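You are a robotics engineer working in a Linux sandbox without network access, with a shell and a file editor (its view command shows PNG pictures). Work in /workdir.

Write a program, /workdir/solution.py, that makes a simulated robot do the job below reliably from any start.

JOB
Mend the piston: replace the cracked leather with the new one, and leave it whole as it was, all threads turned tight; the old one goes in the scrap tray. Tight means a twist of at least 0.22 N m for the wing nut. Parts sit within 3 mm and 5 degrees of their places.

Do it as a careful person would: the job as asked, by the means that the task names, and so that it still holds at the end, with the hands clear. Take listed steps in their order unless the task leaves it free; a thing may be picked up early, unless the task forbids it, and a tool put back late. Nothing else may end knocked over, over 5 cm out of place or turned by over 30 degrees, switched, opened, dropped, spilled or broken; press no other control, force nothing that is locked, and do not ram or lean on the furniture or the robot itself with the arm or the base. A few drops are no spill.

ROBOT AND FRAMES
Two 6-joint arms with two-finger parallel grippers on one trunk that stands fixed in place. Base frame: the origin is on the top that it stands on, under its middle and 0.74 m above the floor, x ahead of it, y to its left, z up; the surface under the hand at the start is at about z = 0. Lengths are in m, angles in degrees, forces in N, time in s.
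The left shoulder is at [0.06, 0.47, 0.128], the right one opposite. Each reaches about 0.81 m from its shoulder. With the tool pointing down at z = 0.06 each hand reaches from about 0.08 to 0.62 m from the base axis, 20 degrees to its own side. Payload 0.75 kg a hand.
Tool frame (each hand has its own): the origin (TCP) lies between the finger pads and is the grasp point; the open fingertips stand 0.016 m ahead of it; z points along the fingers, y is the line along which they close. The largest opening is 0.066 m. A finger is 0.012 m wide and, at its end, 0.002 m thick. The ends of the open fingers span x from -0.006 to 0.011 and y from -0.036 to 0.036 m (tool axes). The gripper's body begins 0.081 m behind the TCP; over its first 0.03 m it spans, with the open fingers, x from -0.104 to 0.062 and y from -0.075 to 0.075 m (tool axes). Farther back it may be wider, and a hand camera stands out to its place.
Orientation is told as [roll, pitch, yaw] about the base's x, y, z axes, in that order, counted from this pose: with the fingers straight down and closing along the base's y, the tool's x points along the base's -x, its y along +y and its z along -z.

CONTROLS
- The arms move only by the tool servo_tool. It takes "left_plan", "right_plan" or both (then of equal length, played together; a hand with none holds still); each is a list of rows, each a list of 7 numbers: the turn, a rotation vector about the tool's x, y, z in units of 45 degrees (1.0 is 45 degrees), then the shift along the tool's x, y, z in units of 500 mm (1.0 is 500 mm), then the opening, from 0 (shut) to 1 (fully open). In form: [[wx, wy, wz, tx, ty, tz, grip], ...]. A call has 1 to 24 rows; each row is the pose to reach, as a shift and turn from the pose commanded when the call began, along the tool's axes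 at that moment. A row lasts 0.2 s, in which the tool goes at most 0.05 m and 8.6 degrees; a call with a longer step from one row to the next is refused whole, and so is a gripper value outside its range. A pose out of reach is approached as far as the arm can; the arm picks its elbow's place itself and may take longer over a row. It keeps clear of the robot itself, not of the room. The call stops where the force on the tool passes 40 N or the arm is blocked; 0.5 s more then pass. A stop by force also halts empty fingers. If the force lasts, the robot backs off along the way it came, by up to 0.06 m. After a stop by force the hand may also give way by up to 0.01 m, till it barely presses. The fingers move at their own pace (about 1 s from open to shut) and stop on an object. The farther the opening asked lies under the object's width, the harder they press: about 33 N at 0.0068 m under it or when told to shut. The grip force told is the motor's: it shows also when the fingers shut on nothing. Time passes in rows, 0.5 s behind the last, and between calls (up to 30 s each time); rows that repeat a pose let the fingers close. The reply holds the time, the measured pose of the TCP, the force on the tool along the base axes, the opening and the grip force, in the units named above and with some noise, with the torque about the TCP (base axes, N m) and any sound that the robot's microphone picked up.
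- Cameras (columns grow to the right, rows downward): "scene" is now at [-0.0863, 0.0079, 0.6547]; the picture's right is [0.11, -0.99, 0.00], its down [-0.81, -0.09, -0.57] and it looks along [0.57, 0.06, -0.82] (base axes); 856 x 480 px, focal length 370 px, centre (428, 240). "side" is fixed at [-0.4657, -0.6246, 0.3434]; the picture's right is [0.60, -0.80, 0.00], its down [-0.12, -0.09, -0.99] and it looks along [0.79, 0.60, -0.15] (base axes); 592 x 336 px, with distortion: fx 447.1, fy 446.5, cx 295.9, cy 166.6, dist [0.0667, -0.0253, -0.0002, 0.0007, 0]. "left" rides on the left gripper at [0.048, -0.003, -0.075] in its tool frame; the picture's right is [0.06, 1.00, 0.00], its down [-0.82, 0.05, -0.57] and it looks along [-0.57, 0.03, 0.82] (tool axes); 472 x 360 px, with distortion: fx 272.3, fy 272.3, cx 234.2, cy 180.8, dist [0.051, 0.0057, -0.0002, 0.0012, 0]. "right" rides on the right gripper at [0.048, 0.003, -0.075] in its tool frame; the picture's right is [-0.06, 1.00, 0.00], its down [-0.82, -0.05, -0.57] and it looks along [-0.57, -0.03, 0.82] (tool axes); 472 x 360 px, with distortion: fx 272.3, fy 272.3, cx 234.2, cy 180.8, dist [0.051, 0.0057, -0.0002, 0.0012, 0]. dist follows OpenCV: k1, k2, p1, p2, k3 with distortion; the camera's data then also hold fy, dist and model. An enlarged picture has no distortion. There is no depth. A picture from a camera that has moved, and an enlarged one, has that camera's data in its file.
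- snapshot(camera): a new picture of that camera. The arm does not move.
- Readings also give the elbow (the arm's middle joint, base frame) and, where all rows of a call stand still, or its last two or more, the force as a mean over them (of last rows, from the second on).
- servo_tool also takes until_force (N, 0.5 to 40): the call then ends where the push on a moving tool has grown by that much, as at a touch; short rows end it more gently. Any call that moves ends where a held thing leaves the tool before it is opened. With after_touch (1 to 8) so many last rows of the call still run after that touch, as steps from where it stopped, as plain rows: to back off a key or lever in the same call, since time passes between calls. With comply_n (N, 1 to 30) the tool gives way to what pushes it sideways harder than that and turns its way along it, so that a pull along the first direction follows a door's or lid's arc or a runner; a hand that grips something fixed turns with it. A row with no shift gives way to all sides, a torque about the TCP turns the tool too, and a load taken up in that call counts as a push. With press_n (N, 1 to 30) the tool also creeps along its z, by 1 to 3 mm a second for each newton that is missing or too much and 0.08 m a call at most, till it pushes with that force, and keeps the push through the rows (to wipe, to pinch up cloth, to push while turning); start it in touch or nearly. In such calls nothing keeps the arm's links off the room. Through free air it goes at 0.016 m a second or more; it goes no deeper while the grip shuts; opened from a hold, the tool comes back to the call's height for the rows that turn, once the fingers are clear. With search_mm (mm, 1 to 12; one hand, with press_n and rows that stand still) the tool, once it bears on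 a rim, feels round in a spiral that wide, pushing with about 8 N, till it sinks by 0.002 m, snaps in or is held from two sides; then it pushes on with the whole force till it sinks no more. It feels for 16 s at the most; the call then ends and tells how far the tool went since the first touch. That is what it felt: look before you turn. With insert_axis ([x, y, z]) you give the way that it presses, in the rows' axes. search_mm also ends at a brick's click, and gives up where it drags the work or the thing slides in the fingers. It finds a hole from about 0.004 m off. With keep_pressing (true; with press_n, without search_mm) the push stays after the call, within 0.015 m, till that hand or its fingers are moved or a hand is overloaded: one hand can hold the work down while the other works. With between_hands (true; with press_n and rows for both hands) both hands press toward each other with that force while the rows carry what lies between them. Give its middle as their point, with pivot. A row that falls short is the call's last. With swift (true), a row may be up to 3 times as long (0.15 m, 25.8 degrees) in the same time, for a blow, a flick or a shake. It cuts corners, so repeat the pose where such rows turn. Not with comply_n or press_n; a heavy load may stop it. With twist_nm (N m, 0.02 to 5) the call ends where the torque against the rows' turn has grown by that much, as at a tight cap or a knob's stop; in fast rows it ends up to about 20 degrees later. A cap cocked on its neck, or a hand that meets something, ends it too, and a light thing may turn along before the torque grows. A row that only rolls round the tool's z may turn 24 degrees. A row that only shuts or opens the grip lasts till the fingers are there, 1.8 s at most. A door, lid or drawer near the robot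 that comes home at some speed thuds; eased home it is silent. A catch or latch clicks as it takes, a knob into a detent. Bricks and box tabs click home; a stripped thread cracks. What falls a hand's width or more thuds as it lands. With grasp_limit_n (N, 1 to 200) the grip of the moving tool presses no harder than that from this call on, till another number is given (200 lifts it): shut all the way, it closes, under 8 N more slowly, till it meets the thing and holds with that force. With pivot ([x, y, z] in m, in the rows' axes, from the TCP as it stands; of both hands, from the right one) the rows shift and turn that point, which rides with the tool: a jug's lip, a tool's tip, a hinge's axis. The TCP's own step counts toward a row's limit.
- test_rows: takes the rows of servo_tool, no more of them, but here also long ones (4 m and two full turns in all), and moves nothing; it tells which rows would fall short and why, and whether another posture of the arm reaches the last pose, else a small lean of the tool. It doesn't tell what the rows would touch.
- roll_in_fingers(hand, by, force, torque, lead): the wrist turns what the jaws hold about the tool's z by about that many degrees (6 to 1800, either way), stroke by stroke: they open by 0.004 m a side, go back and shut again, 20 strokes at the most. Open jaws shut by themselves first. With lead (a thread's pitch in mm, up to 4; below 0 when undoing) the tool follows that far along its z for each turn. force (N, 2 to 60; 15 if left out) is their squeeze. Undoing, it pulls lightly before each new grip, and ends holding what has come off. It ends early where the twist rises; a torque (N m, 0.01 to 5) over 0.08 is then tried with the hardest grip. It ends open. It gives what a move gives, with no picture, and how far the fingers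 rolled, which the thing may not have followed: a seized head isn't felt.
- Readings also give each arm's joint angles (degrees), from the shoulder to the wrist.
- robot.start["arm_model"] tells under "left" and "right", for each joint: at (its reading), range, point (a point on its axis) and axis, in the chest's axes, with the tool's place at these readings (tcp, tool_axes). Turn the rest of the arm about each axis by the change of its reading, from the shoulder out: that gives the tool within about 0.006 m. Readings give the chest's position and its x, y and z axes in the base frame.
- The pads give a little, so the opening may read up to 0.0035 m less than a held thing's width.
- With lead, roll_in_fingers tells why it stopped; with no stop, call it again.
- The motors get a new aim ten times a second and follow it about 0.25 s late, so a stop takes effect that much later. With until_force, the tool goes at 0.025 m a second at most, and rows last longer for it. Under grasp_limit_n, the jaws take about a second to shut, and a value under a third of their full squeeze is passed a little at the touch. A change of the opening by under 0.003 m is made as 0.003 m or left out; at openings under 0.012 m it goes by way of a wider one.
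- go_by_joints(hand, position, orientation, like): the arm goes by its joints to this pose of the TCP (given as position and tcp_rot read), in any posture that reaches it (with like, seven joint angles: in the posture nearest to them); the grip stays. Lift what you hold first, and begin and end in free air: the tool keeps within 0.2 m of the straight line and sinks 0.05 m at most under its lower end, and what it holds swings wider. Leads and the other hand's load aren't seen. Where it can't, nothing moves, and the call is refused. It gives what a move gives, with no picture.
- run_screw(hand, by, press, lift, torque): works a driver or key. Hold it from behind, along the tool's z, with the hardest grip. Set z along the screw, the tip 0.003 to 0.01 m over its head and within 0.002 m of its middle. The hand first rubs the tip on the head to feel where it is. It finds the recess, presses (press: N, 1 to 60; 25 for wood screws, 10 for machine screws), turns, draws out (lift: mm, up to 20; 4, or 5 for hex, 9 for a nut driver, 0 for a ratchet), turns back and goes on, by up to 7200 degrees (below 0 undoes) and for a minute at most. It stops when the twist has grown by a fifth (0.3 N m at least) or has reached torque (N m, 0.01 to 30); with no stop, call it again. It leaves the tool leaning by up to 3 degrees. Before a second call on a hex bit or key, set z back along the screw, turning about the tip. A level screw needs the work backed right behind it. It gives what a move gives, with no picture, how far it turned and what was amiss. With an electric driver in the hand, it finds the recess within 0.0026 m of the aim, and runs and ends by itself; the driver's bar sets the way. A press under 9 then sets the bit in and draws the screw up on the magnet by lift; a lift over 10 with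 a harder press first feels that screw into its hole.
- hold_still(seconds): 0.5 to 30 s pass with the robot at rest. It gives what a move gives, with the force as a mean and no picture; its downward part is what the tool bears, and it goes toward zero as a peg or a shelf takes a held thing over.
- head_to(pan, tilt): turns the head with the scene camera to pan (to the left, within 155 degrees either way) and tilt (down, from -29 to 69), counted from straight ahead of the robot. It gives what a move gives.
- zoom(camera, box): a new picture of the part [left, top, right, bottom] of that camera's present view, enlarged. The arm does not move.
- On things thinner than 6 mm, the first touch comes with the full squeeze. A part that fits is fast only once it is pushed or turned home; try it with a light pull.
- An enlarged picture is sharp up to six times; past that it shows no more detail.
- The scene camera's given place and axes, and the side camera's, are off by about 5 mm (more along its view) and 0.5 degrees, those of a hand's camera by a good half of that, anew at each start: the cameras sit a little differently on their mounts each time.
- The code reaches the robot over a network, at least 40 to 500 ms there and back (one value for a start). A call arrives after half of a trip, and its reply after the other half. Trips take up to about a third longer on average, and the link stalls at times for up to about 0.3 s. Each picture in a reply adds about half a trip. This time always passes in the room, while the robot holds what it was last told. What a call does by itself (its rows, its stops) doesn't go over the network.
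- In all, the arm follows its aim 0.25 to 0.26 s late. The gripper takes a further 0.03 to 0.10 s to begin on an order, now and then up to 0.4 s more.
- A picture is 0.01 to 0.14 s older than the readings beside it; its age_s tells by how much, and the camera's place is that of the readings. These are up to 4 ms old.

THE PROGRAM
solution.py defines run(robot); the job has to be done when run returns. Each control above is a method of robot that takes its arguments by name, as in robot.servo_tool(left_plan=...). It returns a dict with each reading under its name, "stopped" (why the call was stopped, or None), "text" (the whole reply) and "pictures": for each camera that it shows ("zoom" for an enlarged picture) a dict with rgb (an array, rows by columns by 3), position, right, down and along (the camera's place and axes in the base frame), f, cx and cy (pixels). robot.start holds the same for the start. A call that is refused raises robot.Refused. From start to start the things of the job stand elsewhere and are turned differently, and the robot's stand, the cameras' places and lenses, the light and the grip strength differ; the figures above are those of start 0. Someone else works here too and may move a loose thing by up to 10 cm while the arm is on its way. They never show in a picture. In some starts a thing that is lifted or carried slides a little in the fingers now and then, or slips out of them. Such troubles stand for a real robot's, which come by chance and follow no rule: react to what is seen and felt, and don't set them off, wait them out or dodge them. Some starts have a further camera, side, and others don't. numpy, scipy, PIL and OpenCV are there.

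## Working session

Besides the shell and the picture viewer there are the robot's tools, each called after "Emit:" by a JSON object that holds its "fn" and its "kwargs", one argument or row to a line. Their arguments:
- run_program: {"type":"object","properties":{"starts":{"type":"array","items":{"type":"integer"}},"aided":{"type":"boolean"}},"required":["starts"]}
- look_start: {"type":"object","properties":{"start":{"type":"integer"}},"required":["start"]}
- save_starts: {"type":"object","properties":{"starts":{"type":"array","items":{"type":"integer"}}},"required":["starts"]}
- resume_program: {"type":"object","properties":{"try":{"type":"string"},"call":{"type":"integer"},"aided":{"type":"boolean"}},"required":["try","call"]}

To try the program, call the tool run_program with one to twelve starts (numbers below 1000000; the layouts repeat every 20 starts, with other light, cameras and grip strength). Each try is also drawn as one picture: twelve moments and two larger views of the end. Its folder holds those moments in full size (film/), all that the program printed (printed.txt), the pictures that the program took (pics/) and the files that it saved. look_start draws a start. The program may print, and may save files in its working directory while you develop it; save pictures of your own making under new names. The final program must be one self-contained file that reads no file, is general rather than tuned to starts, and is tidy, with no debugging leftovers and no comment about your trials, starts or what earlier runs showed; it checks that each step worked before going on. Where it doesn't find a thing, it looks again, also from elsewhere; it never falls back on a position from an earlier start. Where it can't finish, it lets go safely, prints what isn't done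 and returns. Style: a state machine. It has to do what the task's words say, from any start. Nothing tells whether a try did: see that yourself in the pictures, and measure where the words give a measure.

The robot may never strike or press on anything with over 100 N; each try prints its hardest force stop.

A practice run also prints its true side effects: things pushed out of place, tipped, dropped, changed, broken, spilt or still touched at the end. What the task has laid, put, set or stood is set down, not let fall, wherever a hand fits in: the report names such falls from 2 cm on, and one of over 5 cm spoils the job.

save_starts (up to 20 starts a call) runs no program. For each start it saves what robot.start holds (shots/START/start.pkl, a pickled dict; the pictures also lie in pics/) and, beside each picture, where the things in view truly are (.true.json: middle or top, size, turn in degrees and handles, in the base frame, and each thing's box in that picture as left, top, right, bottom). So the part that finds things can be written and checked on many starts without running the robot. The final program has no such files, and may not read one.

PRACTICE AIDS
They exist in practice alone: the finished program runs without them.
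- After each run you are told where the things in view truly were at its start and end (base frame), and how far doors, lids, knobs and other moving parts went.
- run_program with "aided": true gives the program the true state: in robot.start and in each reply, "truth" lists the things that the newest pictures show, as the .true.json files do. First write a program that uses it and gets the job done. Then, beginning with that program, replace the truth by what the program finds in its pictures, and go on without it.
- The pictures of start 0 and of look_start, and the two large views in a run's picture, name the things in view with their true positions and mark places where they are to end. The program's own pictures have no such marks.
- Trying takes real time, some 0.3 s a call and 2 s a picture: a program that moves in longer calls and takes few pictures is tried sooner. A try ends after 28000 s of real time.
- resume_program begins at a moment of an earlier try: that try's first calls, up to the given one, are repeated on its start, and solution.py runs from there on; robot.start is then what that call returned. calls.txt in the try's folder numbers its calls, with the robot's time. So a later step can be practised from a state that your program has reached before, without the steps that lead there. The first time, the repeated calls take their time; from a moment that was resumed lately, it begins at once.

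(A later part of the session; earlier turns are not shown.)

```bash
cd /workdir; ls; ls dev runs; wc -l dev/*.py solution.py; cat dev/p1_arm.py
```

```text
dev
pics
runs
shots
solution.py
start0
dev:
__pycache__
allobs.pkl
allv.pkl
an1.py
an2.py
an3.py
an4.py
an5.py
an6.py
base.py
cam0.py
dbg.py
ex.py
kin.py
p1_arm.py
p2_shapes.py
p3_things.py
p4_see.py
pnp0.pkl
pnp5.pkl
sheet.py
showrec.py

runs:
002_start0
003_start0
004_start0
004_start5
005_start0
005_start5
005_start6
006_start0
006_start5
007_start0
008_start0
009_start0
   22 dev/an1.py
   77 dev/an2.py
    9 dev/an3.py
   41 dev/an4.py
   24 dev/an5.py
   15 dev/an6.py
   31 dev/base.py
   10 dev/cam0.py
   10 dev/dbg.py
   40 dev/ex.py
   23 dev/kin.py
  257 dev/p1_arm.py
  188 dev/p2_shapes.py
   43 dev/p3_things.py
   62 dev/p4_see.py
   13 dev/sheet.py
   10 dev/showrec.py
   31 solution.py
  906 total
import cv2
import numpy as np
from scipy.optimize import least_squares
from scipy.spatial.transform import Rotation

MM = 0.001
DEG = np.pi / 180
UP = np.array([0.0, 0.0, 1.0])
DOWN = np.diag([-1.0, 1.0, -1.0])       # tool axes with the fingers straight down
JOINTS = [0, 1, 3, 4, 5, 6]             # the listed joints that move
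OPEN = 0.066                            # widest opening
TIP = 0.016                             # the fingertips' lead on the TCP


class Trouble(Exception):
    """A step did not work; the state machine decides what follows."""


# ---------------------------------------------------------------- geometry

def turn(vector):
    return Rotation.from_rotvec(vector).as_matrix()


def turn_of(matrix):
    return Rotation.from_matrix(matrix).as_rotvec()


def norm(vector):
    return float(np.linalg.norm(vector))


def wrap(angle, period=2 * np.pi):
    return (angle + period / 2) % period - period / 2


class Pose:
    """A rigid placement: position p and axes R (as columns)."""

    def __init__(self, p=(0, 0, 0), R=None):
        self.p = np.array(p, float)
        self.R = np.eye(3) if R is None else np.array(R, float)

    def __mul__(self, other):
        return Pose(self.p + self.R @ other.p, self.R @ other.R)

    def inverse(self):
        return Pose(-self.R.T @ self.p, self.R.T)

    def out(self, points):
        return np.asarray(points) @ self.R.T + self.p

    def into(self, points):
        return (np.asarray(points) - self.p) @ self.R

    def moved(self, shift=(0, 0, 0), rotation=(0, 0, 0)):
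        return Pose(self.p + shift, turn(rotation) @ self.R)

    def at_height(self, z):
        return Pose([self.p[0], self.p[1], z], self.R)

    def towards(self, other, share):
        return self.moved(share * (other.p - self.p), share * turn_of(other.R @ self.R.T))

    def error_to(self, other):
        return np.r_[other.p - self.p, turn_of(other.R @ self.R.T)]

    @property
    def yaw(self):
        return float(np.arctan2(-self.R[0, 1], self.R[1, 1]))

    @property
    def lean(self):
        return float(np.arccos(min(1.0, abs(self.R[2, 2]))))


def upright(p, yaw=0.0):
    return Pose(p, turn(yaw * UP))


def pointing_down(p, yaw=0.0):
    return Pose(p, turn(yaw * UP) @ DOWN)


# ---------------------------------------------------------------- arms

class Arm:
    """One arm, moved in bench coordinates.

    Two things stand between a command and the true fingertips. Friction leaves each
    joint short of its aim by up to `slack`; `play` tracks where in that band it is, and
    every path leads the joints by as much. The readings are off by `offset` (per joint)
    and `shift`, which are learnt from the hand camera's view of the piston block.
    """

    def __init__(self, robot, side):
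        self.robot, self.side = robot, side
        model, chest = robot.start["arm_model"][side], np.array(robot.start["chest position"])
        self.zero = np.array(model["at"])[JOINTS] * DEG
        self.limits = np.array(model["range"])[JOINTS] * DEG
        self.points = np.array(model["point"])[JOINTS] + chest
        axes = np.array(model["axis"])[JOINTS]
        self.axes = axes / np.linalg.norm(axes, axis=1)[:, None]
        self.home = Pose(model["tcp"] + chest, Rotation.from_matrix(np.transpose(model["tool_axes"])).as_matrix())
        self.shoulder = self.points[1]
        self.offset, self.shift = np.zeros(6), np.zeros(3)
        self.play, self.heading, self.slack_gain = np.zeros(6), np.zeros(6), np.ones(6)
        self.mount = self.home.inverse() * camera_pose(robot.start["pictures"][side])
        self.lens = np.zeros(3)
        self.grip = 1.0
        self.read(robot.start)

    def read(self, reply):
        self.reply = reply
        self.q = np.array(reply[self.side + "_joint angles"])[JOINTS] * DEG
        self.rounding = np.array(reply[self.side + "_position"]) - self.forward(self.q)[0].p
        self.gap = reply[self.side + "_finger_gap"]
        self.force = np.array(reply[self.side + "_wrist_force"])
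        self.torque = np.array(reply[self.side + "_ft_torque"])

    # kinematics

    def forward(self, q):
        """The tool's pose and Jacobian at these joint angles."""
        link, axes, points = Pose(), [], []
        for axis, point, R in zip(self.axes, self.points, turn(self.axes * (q - self.zero)[:, None])):
            axes.append(link.R @ axis)
            points.append(link.out(point))
            link = link * Pose(point - R @ point, R)
        tool = link * self.home
        return tool, np.vstack([np.cross(axes, tool.p - np.array(points)).T, np.transpose(axes)])

    def true_at(self, q):
        tool, jacobian = self.forward(q + self.offset)
        return Pose(tool.p + self.shift + self.rounding, tool.R), jacobian

    @property
    def pose(self):
        return self.true_at(self.q)[0]

    def solve(self, goal, q):
        """Joint angles near q that put the tool at the goal, or None."""
        q = q.copy()
        for _ in range(60):
            tool, jacobian = self.true_at(q)
            error = tool.error_to(goal)
            if np.abs(error).max() < 1e-5:
                return q if np.all((q > self.limits[:, 0] + DEG) & (q < self.limits[:, 1] - DEG)) else None
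            step = np.linalg.solve(jacobian.T @ jacobian + 1e-6 * np.eye(6), jacobian.T @ error)
            q += step * min(1.0, 0.4 / np.abs(step).max())
            q[2] = max(q[2], 16 * DEG, 16 * DEG - self.offset[2])
        return None

    def posture(self, goal):
        """The usual elbow-up joint angles for the goal, or None if it is out of reach."""
        way = goal.p - self.shoulder
        bearing = np.arctan2(way[1], way[0])
        guess = np.array([bearing * self.axes[0, 2], 0.3, 1.3, 0.0, 1.5, 0.0])
        guess[5] = wrap(goal.yaw - bearing) * np.sign(self.forward(guess)[1][5, 5])
        return self.solve(goal, guess)

    def correct(self, error):
        """Takes in a seen error of the tool's pose (shift, turn) with the least change to the model."""
        goal = self.pose.moved(error[:3], error[3:])
        spread = np.diag(np.r_[np.full(6, 1.5 * DEG), np.full(3, 10 * MM)] ** 2)
        for _ in range(3):
            tool, jacobian = self.true_at(self.q)
            effect = np.hstack([jacobian, np.eye(6)[:, :3]])
            change = spread @ effect.T @ np.linalg.solve(effect @ spread @ effect.T, tool.error_to(goal))
            self.offset += change[:6]
            self.shift += change[6:]

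    # motion

    def slack(self, q):
        reach = norm((self.forward(q)[0].p - self.shoulder)[:2])
        return np.array([0.07, max(0.6, 2.15 * reach), 0.3, 0.1, 0.12, 0.08]) * DEG * self.slack_gain

    def servo(self, rows, **options):
        plan = [[float(value) for value in row] for row in rows]
        self.read(self.robot.servo_tool(**{self.side + "_plan": plan}, **options))
        return self.reply["stopped"]

    def send(self, aims, **options):
        """Commands the joint angles one after the other, a row each."""
        start = self.forward(self.q + self.play)[0]
        poses = [start]
        for aim in aims:
            last, goal = poses[-1], self.forward(aim)[0]
            error = last.error_to(goal)
            count = int(max(norm(error[:3]) / 0.048, norm(error[3:]) / (8.3 * DEG))) + 1
            poses += [last.towards(goal, (i + 1) / count) for i in range(count)]
        stopped = None
        for first in range(0, len(poses) - 1, 24):
            steps = [poses[first].inverse() * pose for pose in poses[first + 1:first + 25]]
            stopped = self.servo([[*turn_of(s.R) / (45 * DEG), *s.p / 0.5, self.grip] for s in steps], **options)
            if stopped:
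                break
        self.play = np.zeros(6) if stopped else aims[-1] - self.q
        return stopped

    def follow(self, path, free=True, **options):
        """Leads the joints along the path by their slack, then slackens them again."""
        before, at, heading, aims = self.q.copy(), self.q.copy(), np.zeros(6), []
        for q in path:
            moving = np.abs(q - at) > 0.03 * DEG
            heading = np.where(moving, np.sign(q - at), heading)
            at = np.where(moving, q, at)
            aims.append(q + heading * self.slack(q))
        stopped = self.send(aims + [aims[-1], path[-1]], **options)
        if stopped:
            return stopped
        slack, short = self.slack(self.q), self.play * heading
        slid = (heading != 0) & (np.abs(self.q - before) > 0.15 * DEG)
        if free:
            reversed_ = slid & (heading * self.heading < 0) & (np.abs(self.q - before) < 10 * DEG)
            self.slack_gain = np.clip(self.slack_gain * (1 + 0.15 * reversed_ * np.clip(short / slack, -1, 1)), 0.6, 1.6)
            self.play = np.where(slid, 0.0, np.clip(self.play, -slack, slack) * (heading == 0))
        self.heading = np.where(slid, heading, self.heading)
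        return None

    def move(self, *goals, step=0.03, **options):
        """Goes in straight lines through the goals."""
        pose, q, path = self.pose, self.q, []
        for goal in goals:
            error = pose.error_to(goal)
            count = int(max(norm(error[:3]) / step, norm(error[3:]) / (7.5 * DEG))) + 1
            shares = [(i + 1) / count for i in range(count)]
            if goal is goals[-1]:
                shares.insert(-1, 1 - 0.25 / count)
            for share in shares:
                q = self.solve(pose.towards(goal, share), q)
                if q is None:
                    raise Trouble(f"the {self.side} hand cannot reach {np.round(goal.p, 3)}")
                path.append(q)
            pose = goal
        return self.follow(path, **options)

    def settle(self, goal, across=0.6 * MM, along=1.0 * MM, tries=6):
        """Repeats a short move until the tool is at the goal."""
        for _ in range(tries):
            error = self.pose.error_to(goal)
            if norm(error[:2]) < across and abs(error[2]) < along and norm(error[3:]) < 0.8 * DEG:
                return True
            self.move(goal)
        return False

    def jaws(self, opening, **options):
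        self.grip = float(np.clip(opening / OPEN, 0, 1))
        before = self.q
        self.servo([[0, 0, 0, 0, 0, 0, self.grip]], **options)
        self.play = self.play + before - self.q


def camera_pose(picture):
    axes = np.transpose([picture["right"], picture["down"], picture["along"]])
    return Pose(picture["position"], Rotation.from_matrix(axes).as_matrix())
```

```bash
cd /workdir; cat dev/p2_shapes.py dev/p3_things.py dev/p4_see.py
```

```text
from p1_arm import *


# ---------------------------------------------------------------- shapes

def circle(centre, radius, count):
    """Points along a level circle, each with the edge's direction."""
    angle = (np.arange(count) + 0.5) * 2 * np.pi / count
    cos, sin, zero = np.cos(angle), np.sin(angle), np.zeros(count)
    return np.hstack([centre + radius * np.c_[cos, sin, zero], np.c_[-sin, cos, zero]])


def segment(a, b, spacing=1.5):
    """Points along a straight edge, each with the edge's direction."""
    a, b = np.array(a, float), np.array(b, float)
    count = max(1, round(norm(b - a) / spacing))
    return np.hstack([a + (np.arange(count)[:, None] + 0.5) / count * (b - a), np.tile((b - a) / norm(b - a), (count, 1))])


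class Ring:
    """An upright tube or cylinder, in millimetres; `faint` names circles that make no clear edge."""

    def __init__(self, inner, outer, low, high, faint=(), spacing=2.0):
        self.inner, self.outer, self.low, self.high, self.spacing = inner, outer, low, high, spacing
        named = {"inner low": (inner, low), "inner high": (inner, high), "outer low": (outer, low), "outer high": (outer, high)}
        self.circles = [circle([0, 0, z], r, max(16, round(2 * np.pi * r / spacing)))
                        for name, (r, z) in named.items() if r > 0 and name not in faint]

    def edges(self, eye):
        bearing, half = np.arctan2(eye[1], eye[0]), np.arccos(min(1.0, self.outer / max(norm(eye[:2]), 1e-6)))
        feet = [self.outer * np.array([np.cos(bearing + s * half), np.sin(bearing + s * half)]) for s in (-1, 1)]
        return self.circles + [segment([*foot, self.low], [*foot, self.high], self.spacing) for foot in feet]

    def holds(self, p):
        r = np.hypot(p[..., 0], p[..., 1])
        return (r > self.inner + 0.1 * np.sign(self.inner)) & (r < self.outer - 0.1) & (p[..., 2] > self.low + 0.1) & (p[..., 2] < self.high - 0.1)


class Slab:
    """A convex solid between two matching rings of corners, in millimetres."""

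    def __init__(self, face, back, drawn=None, spacing=1.5):
        face, back = np.array(face, float), np.array(back, float)
        count = len(face)
        corners = np.vstack([face, back])
        sides = [(i, (i + 1) % count, count + i) for i in range(count)] + [(0, 1, 2), (count, count + 1, count + 2)]
        normals = np.array([np.cross(corners[b] - corners[a], corners[c] - corners[a]) for a, b, c in sides])
        anchors = corners[[side[0] for side in sides]]
        normals *= (np.sign(np.sum((anchors - corners.mean(0)) * normals, 1)) / np.linalg.norm(normals, axis=1))[:, None]
        self.normals, self.depths = normals, np.sum(anchors * normals, 1)
        if drawn is None:
            drawn = [(s + i, s + (i + 1) % count) for s in (0, count) for i in range(count)] + [(i, count + i) for i in range(count)]
        self.lines = [segment(corners[a], corners[b], spacing) for a, b in drawn]

    def edges(self, eye):
        return self.lines

    def holds(self, p):
        return np.all(p @ self.normals.T < self.depths - 0.1, axis=-1)


class Shape:
    """A thing made of solids, and of marks drawn on them. Its methods work in metres."""

    def __init__(self, solids, marks=()):
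        self.solids, self.marks = solids, list(marks)

    def hides(self, points, eye):
        way = eye - points
        way /= np.linalg.norm(way, axis=1)[:, None]
        along = np.r_[np.arange(0.4, 12, 0.5), np.arange(12, 170, 1.2)]
        probes = points[:, None] / MM + along[:, None] * way[:, None]
        before_eye = along < np.linalg.norm(eye - points, axis=1)[:, None] / MM
        hidden = np.zeros(len(points), bool)
        for solid in self.solids:
            hidden |= (solid.holds(probes) & before_eye).any(1)
        return hidden

    def outline(self, pose, eye, others=()):
        """The edges that show from the eye, in the shape's frame: rows of point and direction."""
        own_eye = pose.into(eye)
        edges = np.vstack([edge for solid in self.solids for edge in solid.edges(own_eye / MM)] + self.marks)
        edges[:, :3] *= MM
        edges = edges[~self.hides(edges[:, :3], own_eye)]
        for shape, at in others:
            edges = edges[~shape.hides(at.into(pose.out(edges[:, :3])), at.into(eye))]
        return edges


def placed(edges, pose):
    return np.hstack([pose.out(edges[:, :3]), edges[:, 3:] @ pose.R.T])


# ---------------------------------------------------------------- pictures

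class View:
    """An undistorted picture with its camera's pose, and the matching of edges in it."""

    def __init__(self, picture, pose):
        self.rgb, self.f, self.pose = picture["rgb"], picture["f"], pose
        self.centre = np.array([picture["cx"], picture["cy"]]) - 0.5
        self.size = np.array(self.rgb.shape[1::-1])
        self.tensors = {}

    def pixels(self, points):
        local = self.pose.into(points)
        return local[..., :2] / local[..., 2:] * self.f + self.centre

    def on_level(self, pixels, z):
        pixels = np.asarray(pixels, float)
        rays = np.concatenate([(pixels - self.centre) / self.f, np.ones_like(pixels[..., :1])], -1) @ self.pose.R.T
        return self.pose.p + rays * ((z - self.pose.p[2]) / rays[..., 2:])

    def shows(self, pixels, margin=3):
        return np.all((pixels > margin) & (pixels < self.size - 1 - margin), axis=-1)

    def drawn(self, edges):
        """Where edges lie in the picture, and their normals there."""
        pixels = self.pixels(edges[..., :3])
        along = self.pixels(edges[..., :3] + 1e-4 * edges[..., 3:]) - pixels
        along /= np.linalg.norm(along, axis=-1, keepdims=True) + 1e-12
        return pixels, along[..., ::-1] * [-1, 1]

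    def tensor(self, blur):
        """Per pixel: the gradient's strength squared, and its direction as a doubled angle."""
        if blur not in self.tensors:
            image = cv2.GaussianBlur(np.log(self.rgb.astype(np.float32) + 20), (0, 0), blur)
            gx, gy = (cv2.Sobel(image, cv2.CV_32F, *order) * (blur / 8) for order in ((1, 0), (0, 1)))
            self.tensors[blur] = np.dstack([(gx * gx + gy * gy).sum(2), (gx * gx - gy * gy).sum(2), (2 * gx * gy).sum(2)])
        return self.tensors[blur]

    def agreement(self, edges, span, blur=2.0):
        """How well the picture bears out the edges, for each shift of up to `span` pixels."""
        pixels, normals = self.drawn(edges)
        tensor = self.tensor(blur)
        field = np.pad(tensor[..., 1:] / (tensor[..., :1] + 0.03 ** 2), ((2 * span,) * 2, (2 * span,) * 2, (0, 0)))
        cos, sin = np.ascontiguousarray(field[..., 0]), np.ascontiguousarray(field[..., 1])
        total = np.zeros((2 * span + 1,) * 2, np.float32)
        near = self.shows(pixels, -span + 1)
        for (u, v), (a, b) in zip(np.round(pixels[near]).astype(int) + span, normals[near].astype(np.float32)):
            window = np.s_[v:v + 2 * span + 1, u:u + 2 * span + 1]
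            total += cos[window] * (a * a - b * b) + sin[window] * (2 * a * b)
        return total / max(len(edges), 1)

    def best_shift(self, edges, span, blur=2.0):
        total = self.agreement(edges, span, blur)
        v, u = np.unravel_index(total.argmax(), total.shape)
        return float(total[v, u]), np.array([u, v]) - span

    def nearest_edges(self, pixels, normals, span):
        """For each pixel, the distance along its normal to the likeliest edge, and whether there is one."""
        steps = np.arange(-span - 0.5, span + 0.51, 0.5)
        probes = (pixels[:, None] + steps[:, None] * normals[:, None]).astype(np.float32)
        power, cos, sin = np.moveaxis(cv2.remap(self.tensor(1.0), probes[..., 0], probes[..., 1], cv2.INTER_LINEAR), -1, 0)
        a, b = normals[:, :1], normals[:, 1:]
        across = 0.5 * (power + cos * (a * a - b * b) + sin * 2 * a * b)
        height = np.sqrt(np.maximum(across, 0))
        left, middle, right = height[:, :-2], height[:, 1:-1], height[:, 2:]
        peak = (middle >= left) & (middle > right) & (middle > 0.018) & (across > 0.85 * power)[:, 1:-1]
        merit = peak * np.minimum(middle, 0.12) ** 0.5 * np.exp(-(steps[1:-1] / span) ** 2)
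        rows, best = np.arange(len(pixels)), merit.argmax(1)
        bend = np.minimum(left - 2 * middle + right, -1e-9)[rows, best]
        distance = steps[best + 1] + 0.25 * np.clip((left - right)[rows, best] / bend, -1, 1)
        return distance, (merit.max(1) > 0) & self.shows(pixels)

    def fit(self, edges_at, start, spread, spans=(6, 4, 3, 2, 2), lead=0.0):
        """Fits the parameters of `edges_at` to the picture; they are expected within `spread` of zero.

        `lead` shifts the first search in the picture. Gives the parameters and, for each
        edge point in view, whether the picture bears it out.
        """
        x, spread = np.array(start, float), np.array(spread, float)
        for span in spans:
            pixels, normals = self.drawn(edges_at(x))
            distance, found = self.nearest_edges(pixels + lead, normals, span)
            target = pixels + lead + distance[:, None] * normals
            lead = 0.0
            for _ in range(4):
                pixels = self.pixels(edges_at(x)[:, :3])
                miss = np.sum((target - pixels) * normals, 1)
                slopes = np.transpose([np.sum((self.pixels(edges_at(x + 0.01 * d)[:, :3]) - pixels) * normals, 1) / 0.01
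                                       for d in np.diag(spread)])
                scale = max(span / 4, 1.5 * np.median(np.abs(miss[found])) if found.any() else 0)
                weighted = slopes.T * (found / (1 + (miss / scale) ** 2) / 2.0 ** 2)
                x += spread * np.linalg.solve(weighted @ slopes + np.eye(len(x)), weighted @ miss - x / spread)
        pixels, normals = self.drawn(edges_at(x))
        distance, found = self.nearest_edges(pixels, normals, 2)
        return x, (found & (np.abs(distance) < 1.5))[self.shows(pixels)]
from p2_shapes import *


# ---------------------------------------------------------------- the things of the job
# Shapes are in millimetres, upright, with their origin under their middle.

def wing(side):
    corners = [(11, 2), (25, 10), (27, 25.5), (21, 28), (11, 15)]
    return Slab([(-3, side * r, z) for r, z in corners], [(3, side * r, z) for r, z in corners],
                drawn=[(s + i, s + i + 1) for s in (0, 5) for i in range(4)] + [(1, 6), (2, 7), (3, 8)])


def finger(side, gap):
    def section(back):
        far, near = -2.1 - 0.36 * back, 8.05 + 0.17 * back
        inner, outer = gap / 2 + 0.1 * back, gap / 2 + 1.3 + 0.54 * back
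        return [(x, side * y, 16 - back) for x, y in ((far, inner), (near, inner), (near, outer), (far, outer))]
    return section


def fingers(gap):
    return Shape([Slab(finger(side, gap / MM)(0), finger(side, gap / MM)(45), drawn=[]) for side in (-1, 1)])


def fingertip_edges(side, gap):
    tip, back = finger(side, gap / MM)(0), finger(side, gap / MM)(14)
    edges = np.vstack([segment(tip[0], tip[1], 0.5), segment(tip[0], back[0], 0.8), segment(tip[2], back[2], 0.8)])
    return edges * [MM, MM, MM, 1, 1, 1]


def rectangle(x, y, z):
    return [(-x, -y, z), (x, -y, z), (x, y, z), (-x, y, z)]


SCREWS = [circle([x, y, 30.8], 4.05, 20) for x, y, _ in rectangle(28, 48, 0)]
BLOCK_SIDES = Slab(rectangle(40, 60, 29.3), rectangle(40, 60, 0), drawn=[(0, 1), (1, 2), (2, 3), (3, 0)], spacing=6)
BLOCK = Shape([BLOCK_SIDES], SCREWS)
ROD = Shape([Ring(0, 11, 30, 50, faint=("outer low", "outer high")), Ring(0, 24, 54, 62),
             Ring(0, 6, 62, 117, faint=("outer low", "outer high")), Ring(0, 3.8, 117, 120, faint=("outer low",))])
CUP = Shape([Ring(26, 28, 3, 18, faint=("inner low",)), Ring(7, 26, 0, 4, faint=("outer low", "outer high"), spacing=1.2)])
SPREADER = Shape([Ring(6.5, 22, 0, 5, faint=("inner low", "inner high")), Ring(6.5, 13, 5, 26, spacing=1.5)])
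WEIGHT = Shape([Ring(6.5, 20, 0, 14, spacing=1.5)])
NUT = Shape([Ring(6.2, 12, 0, 16, spacing=1.2), wing(-1), wing(1)])
from p3_things import *


def hand_view(arm, centre, radius):
    """An enlarged picture of the hand's camera, of a ball around this point of the bench."""
    plain = arm.robot.start["pictures"][arm.side]
    camera = arm.pose * arm.mount.moved(arm.lens)
    local = camera.into(centre)
    middle = local[:2] / local[2] * plain["f"] + [plain["cx"], plain["cy"]]
    picture = zoom(arm.robot, arm.side, middle, plain["f"] * radius / local[2])
    read_tool = camera_pose(picture) * arm.mount.inverse()
    hand = arm.pose * arm.forward(arm.q)[0].moved(arm.rounding).inverse() * read_tool
    view = View(picture, hand * arm.mount.moved(arm.lens))
    view.hand = hand
    return view


def zoom(robot, camera, middle, radius):
    size = np.array(robot.start["pictures"][camera]["rgb"].shape[1::-1])
    half = size / 2 * np.clip(2 * radius / size[1], 1 / 6, 1)
    middle = np.clip(middle, half, size - half)
    box = np.round(np.r_[middle - half, middle + half]).astype(int)
    return robot.zoom(camera=camera, box=box.tolist())["pictures"]["zoom"]


def fit_fingertips(view, hand, gap):
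    tips = [placed(fingertip_edges(side, gap), hand) for side in (-1, 1)]
    lead = np.vstack([np.tile(view.best_shift(tip, 32, 1.5)[1], (len(tip), 1)) for tip in tips])
    edges = np.vstack(tips)
    x, borne = view.fit(lambda x: edges - np.r_[hand.R @ x, 0, 0, 0], np.zeros(3), [10 * MM] * 3, (4, 3, 2), lead)
    return x, borne.mean()


def nudged(pose, x):
    return pose.moved(x[:3], x[3:6])


def fit_piston(view, piston, stack, others, wide):
    """The piston's pose as this view has it. `stack` lists (shape, pose on the piston)."""
    eye = view.pose.p
    members = [(BLOCK, piston), (ROD, piston)] + [(shape, piston * at) for shape, at in stack]

    def outline(index):
        shape, at = members[index]
        return placed(shape.outline(at, eye, members[:index] + members[index + 1:] + others), piston.inverse() * at)

    block = outline(0)
    tall = np.vstack([outline(i) for i in range(1, len(members))])
    x, spread = np.zeros(6), np.r_[[4 * MM] * 3, [0.7 * DEG] * 3]
    if wide:
        spread = np.r_[[40 * MM] * 3, [4 * DEG] * 3]
        tries = [np.r_[share * (eye - piston.p), yaw * DEG * UP] for yaw in range(-10, 11, 2) for share in (-0.06, -0.03, 0, 0.03, 0.06)]
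        found = [view.best_shift(placed(block, nudged(piston, t)), 80) for t in tries]
        best = int(np.argmax([score for score, _ in found]))
        x, _ = view.fit(lambda x: placed(block, nudged(piston, x)), tries[best], spread, (8, 6, 4, 3), found[best][1])
    top = tall[:, 2] > tall[:, 2].max() - 20 * MM
    shifts = [view.best_shift(placed(edges, nudged(piston, x)), span, 1.5)[1] for edges, span in ((block, 10), (tall[top], 30 if wide else 10))]
    edges = np.vstack([block, tall])
    share = np.clip((edges[:, 2:3] - 30 * MM) / (90 * MM), 0, 1)
    lead = (1 - share) * shifts[0] + share * shifts[1]
    x, borne = view.fit(lambda x: placed(edges, nudged(piston, x)), x, spread, (4, 3, 2, 2), lead)
    return nudged(piston, x), borne, edges
```

```bash
cd /workdir; cat dev/ex.py dev/dbg.py dev/showrec.py dev/sheet.py solution.py
```

```text
from dbg import *; from p4_see import *
import p4_see
STACK=[(CUP,upright([0,0,.062])),(SPREADER,upright([0,0,.066])),(WEIGHT,upright([0,0,.092])),(NUT,upright([0,0,.106]))]
REC=[]
def rec(tag,view,**kw):
    view.tensors={}; REC.append(dict(tag=tag,view=view,**kw))
def dump(): 
    for r in REC: r['view'].tensors={}
    pickle.dump(REC,open('rec.pkl','wb'))
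def truth(r,name):
    t=[t for t in r['truth'] if t['name']==name and 'centre' in t]
    return t[0] if t else None
def tr(robot,name='wing nut',cam='scene'):
    r=robot.snapshot(camera=cam); t=truth(r,name); return t and (t['centre'],t['yaw'],t['tilt'])
def show(A,tag,P=None):
    p=A.pose; print(tag,'t',A.reply['time_s'],(p.p-(0 if P is None else P.p))*1e3,'yaw %.1f lean %.1f'%(p.yaw/DEG,p.lean/DEG),'gap',A.gap,A.reply[A.side+'_finger_force'],'F',A.force,'T',A.torque,A.reply['stopped'] or '',[l for l in A.reply['text'].split('\n') if not l.startswith(('left','right','chest','head','time'))])
def sight(A,P,stack,wide=False,others=()):
    v=hand_view(A,P.out([0,0,.06]),.075)
    seen,borne,edges=fit_piston(v,P,stack,[(fingers(A.gap),v.hand)]+list(others),wide)
    e=v.hand.error_to(P*seen.inverse()*v.hand); A.correct(e); print('sight',e[:3]*1e3,e[3:]/DEG,len(borne),borne.mean().round(2))
    v.pose=P*seen.inverse()*v.pose; v.hand=P*seen.inverse()*v.hand
    rec('piston',v,P=P,n=len(stack)); return v
def calib(A,P):
    A.move(pointing_down(P.out([-.06,.03,.2])))
    v=hand_view(A,A.pose.out([0,0,.01]),.034); x,ok=fit_fingertips(v,v.hand,A.gap); A.lens+=x; print('lens',x*1e3,ok)
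    A.move(pointing_down(P.out([-.03,0,.19])))
    sight(A,P,STACK,True)
    A.move(pointing_down(P.out([0,0,.17]))); sight(A,P,STACK)
def side(robot,P,tag,z=.1):
    pic=robot.start['pictures']['side']; v=View(pic,camera_pose(pic)); u=v.pixels(P.out([0,0,z]))
    p=zoom(robot,'side',u,28); rec(tag,View(p,camera_pose(p)))
def scene(robot,p,tag):
    pic=robot.start['pictures']['scene']; v=View(pic,camera_pose(pic)); u=v.pixels(p)
    p=zoom(robot,'scene',u,40); rec(tag,View(p,camera_pose(p)))
def roll(A,deg,dz=0,step=22,**kw):
    n=int(np.ceil(abs(deg)/step))
    return A.servo([[0,0,-deg*(i+1)/n/45,0,0,-dz*(i+1)/n/.5,A.grip] for i in range(n)],**kw)
def txt(A): return [l for l in A.reply['text'].split('\n') if not l.startswith(('left_','right','chest','head','time','left joints'))]
def held(A,tag): 
    v=hand_view(A,A.pose.out([0,0,.008]),.036); rec(tag,v,gap=A.gap); return v
from p2_shapes import *
from sheet import sheet
import pickle
np.set_printoptions(precision=2,suppress=True,linewidth=200)
def overlay(view,edges,scale=1,col=(0,255,0),im=None):
    if im is None: im=cv2.resize(view.rgb,None,fx=scale,fy=scale,interpolation=cv2.INTER_CUBIC)
    for u in view.pixels(edges[:,:3]):
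        u=(u+.5)*scale-.5
        if np.abs(u).max()<5000: cv2.circle(im,tuple(int(x) for x in np.round(u)),1 if scale>1 else 0,col,-1)
    return im
from dbg import *
import sys,re
R=pickle.load(open(sys.argv[1]+'/rec.pkl','rb')); pat=sys.argv[2] if len(sys.argv)>2 else '.'
idx=[i for i,r in enumerate(R) if re.search(pat,r['tag'])]
if len(sys.argv)>3 and sys.argv[3]: idx=eval('idx'+sys.argv[3])
def sq(im):
    h,w=im.shape[:2]; W=int(h*1.31)
    return im[:,(w-W)//2:(w-W)//2+W] if w>W+4 else im
cols=int(sys.argv[4]) if len(sys.argv)>4 else 4
sheet([sq(R[i]['view'].rgb) for i in idx],'pics/a.png',cols=cols,w=1600//cols if cols>2 else 472,labels=[f"{i} {R[i]['tag']}" for i in idx])
import numpy as np, cv2
from PIL import Image
def sheet(ims,path,cols=4,w=472,h=None,labels=None):
    h=h or int(round(w*ims[0].shape[0]/ims[0].shape[1]))
    rows=(len(ims)+cols-1)//cols
    W=np.zeros((rows*h,cols*w,3),np.uint8)
    for j,im in enumerate(ims):
        s=min(w/im.shape[1],h/im.shape[0])
        t=cv2.resize(im,(int(im.shape[1]*s),int(im.shape[0]*s)),interpolation=cv2.INTER_AREA if s<1 else cv2.INTER_CUBIC)
        t=np.ascontiguousarray(t)
        if labels is not None: cv2.putText(t,str(labels[j]),(3,14),cv2.FONT_HERSHEY_SIMPLEX,0.45,(0,255,255),1)
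        W[(j//cols)*h:(j//cols)*h+t.shape[0],(j%cols)*w:(j%cols)*w+t.shape[1]]=t
    Image.fromarray(W).save(path)
import sys; sys.path.insert(0,'/workdir/dev')
from ex import *
def run(robot):
  try:
    A=Arm(robot,'left'); P=np.array(truth(robot.start,'wing nut')['centre']); P[2]=0; P=upright(P)
    calib(A,P)
    A.move(pointing_down(P.out([0,0,.16]),-90*DEG)); sight(A,P,STACK)
    g=pointing_down(P.out([0,0,.1255]),-90*DEG); A.move(g); A.settle(g)
    for k in range(13):
        if k: A.jaws(OPEN); roll(A,-180)
        A.jaws(0); roll(A,180,0.000875 if k<12 else 0)
    spots={'wing nut':[.33,.2],'iron valve weight':[.25,.19],'brass spreader':[.17,.2],'cracked leather':[.16,.1]}
    for n,(name,z,tip,opening) in zip((3,2,1,0),(('wing nut',.116,.0035,0),('iron valve weight',.092,.003,.06),('brass spreader',.066,.012,.038),('cracked leather',.062,.005,.066))):
        if n<3:
            A.move(pointing_down(P.out([0,0,.17]))); sight(A,P,STACK[:n+1]); side(robot,P,'side '+name); A.jaws(opening)
            g=pointing_down(P.out([0,0,.14])); A.move(g); A.settle(g)
            g=pointing_down(P.out([0,0,z+tip+TIP])); A.move(g,step=.015); A.settle(g); A.jaws(0)
        show(A,'shut',P); held(A,'on '+name)
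        A.move(A.pose.at_height(.135+tip+TIP),step=.012); show(A,'lifted',P); held(A,'up '+name); print(tr(robot,name)); side(robot,P,'sideup '+name,.13)
        yaw=0 if n<3 else A.pose.yaw
        A.move(pointing_down([*spots[name],.135+tip+TIP],yaw),pointing_down([*spots[name],.006+tip+TIP],yaw)); held(A,'low '+name);  print(tr(robot,name))
        A.move(pointing_down([*spots[name],-.003+tip+TIP],yaw),free=False); show(A,'down'); 
        A.jaws(OPEN); print(tr(robot,name),txt(A))
        for h in (.05,.1):
            A.move(A.pose.at_height(h)); rec('table '+name,hand_view(A,[*spots[name],.01],.04),at=spots[name])
        scene(robot,[*spots[name],.01],'scene '+name)
        A.move(A.pose.at_height(.17))
    for d in ([0,0,.17],[-.04,0,.17],[-.08,0,.15]):
        A.move(pointing_down(P.out(d))); sight(A,P,[])
    A.move(pointing_down([.25,.35,.25])); side(robot,P,'side bare'); scene(robot,P.out([0,0,.06]),'scene bare')
  finally: dump()
```

```bash
cd /workdir; python3 dev/showrec.py runs/009_start0 '^(on|up|low) ' '' 4; cp pics/a.png pics/b.png; python3 dev/showrec.py runs/009_start0 '^(table|scene)' '' 4; cp pics/a.png pics/c.png;  python3 dev/showrec.py runs/009_start0 '^(side|piston)' '' 5
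```

```text
(no output)
```

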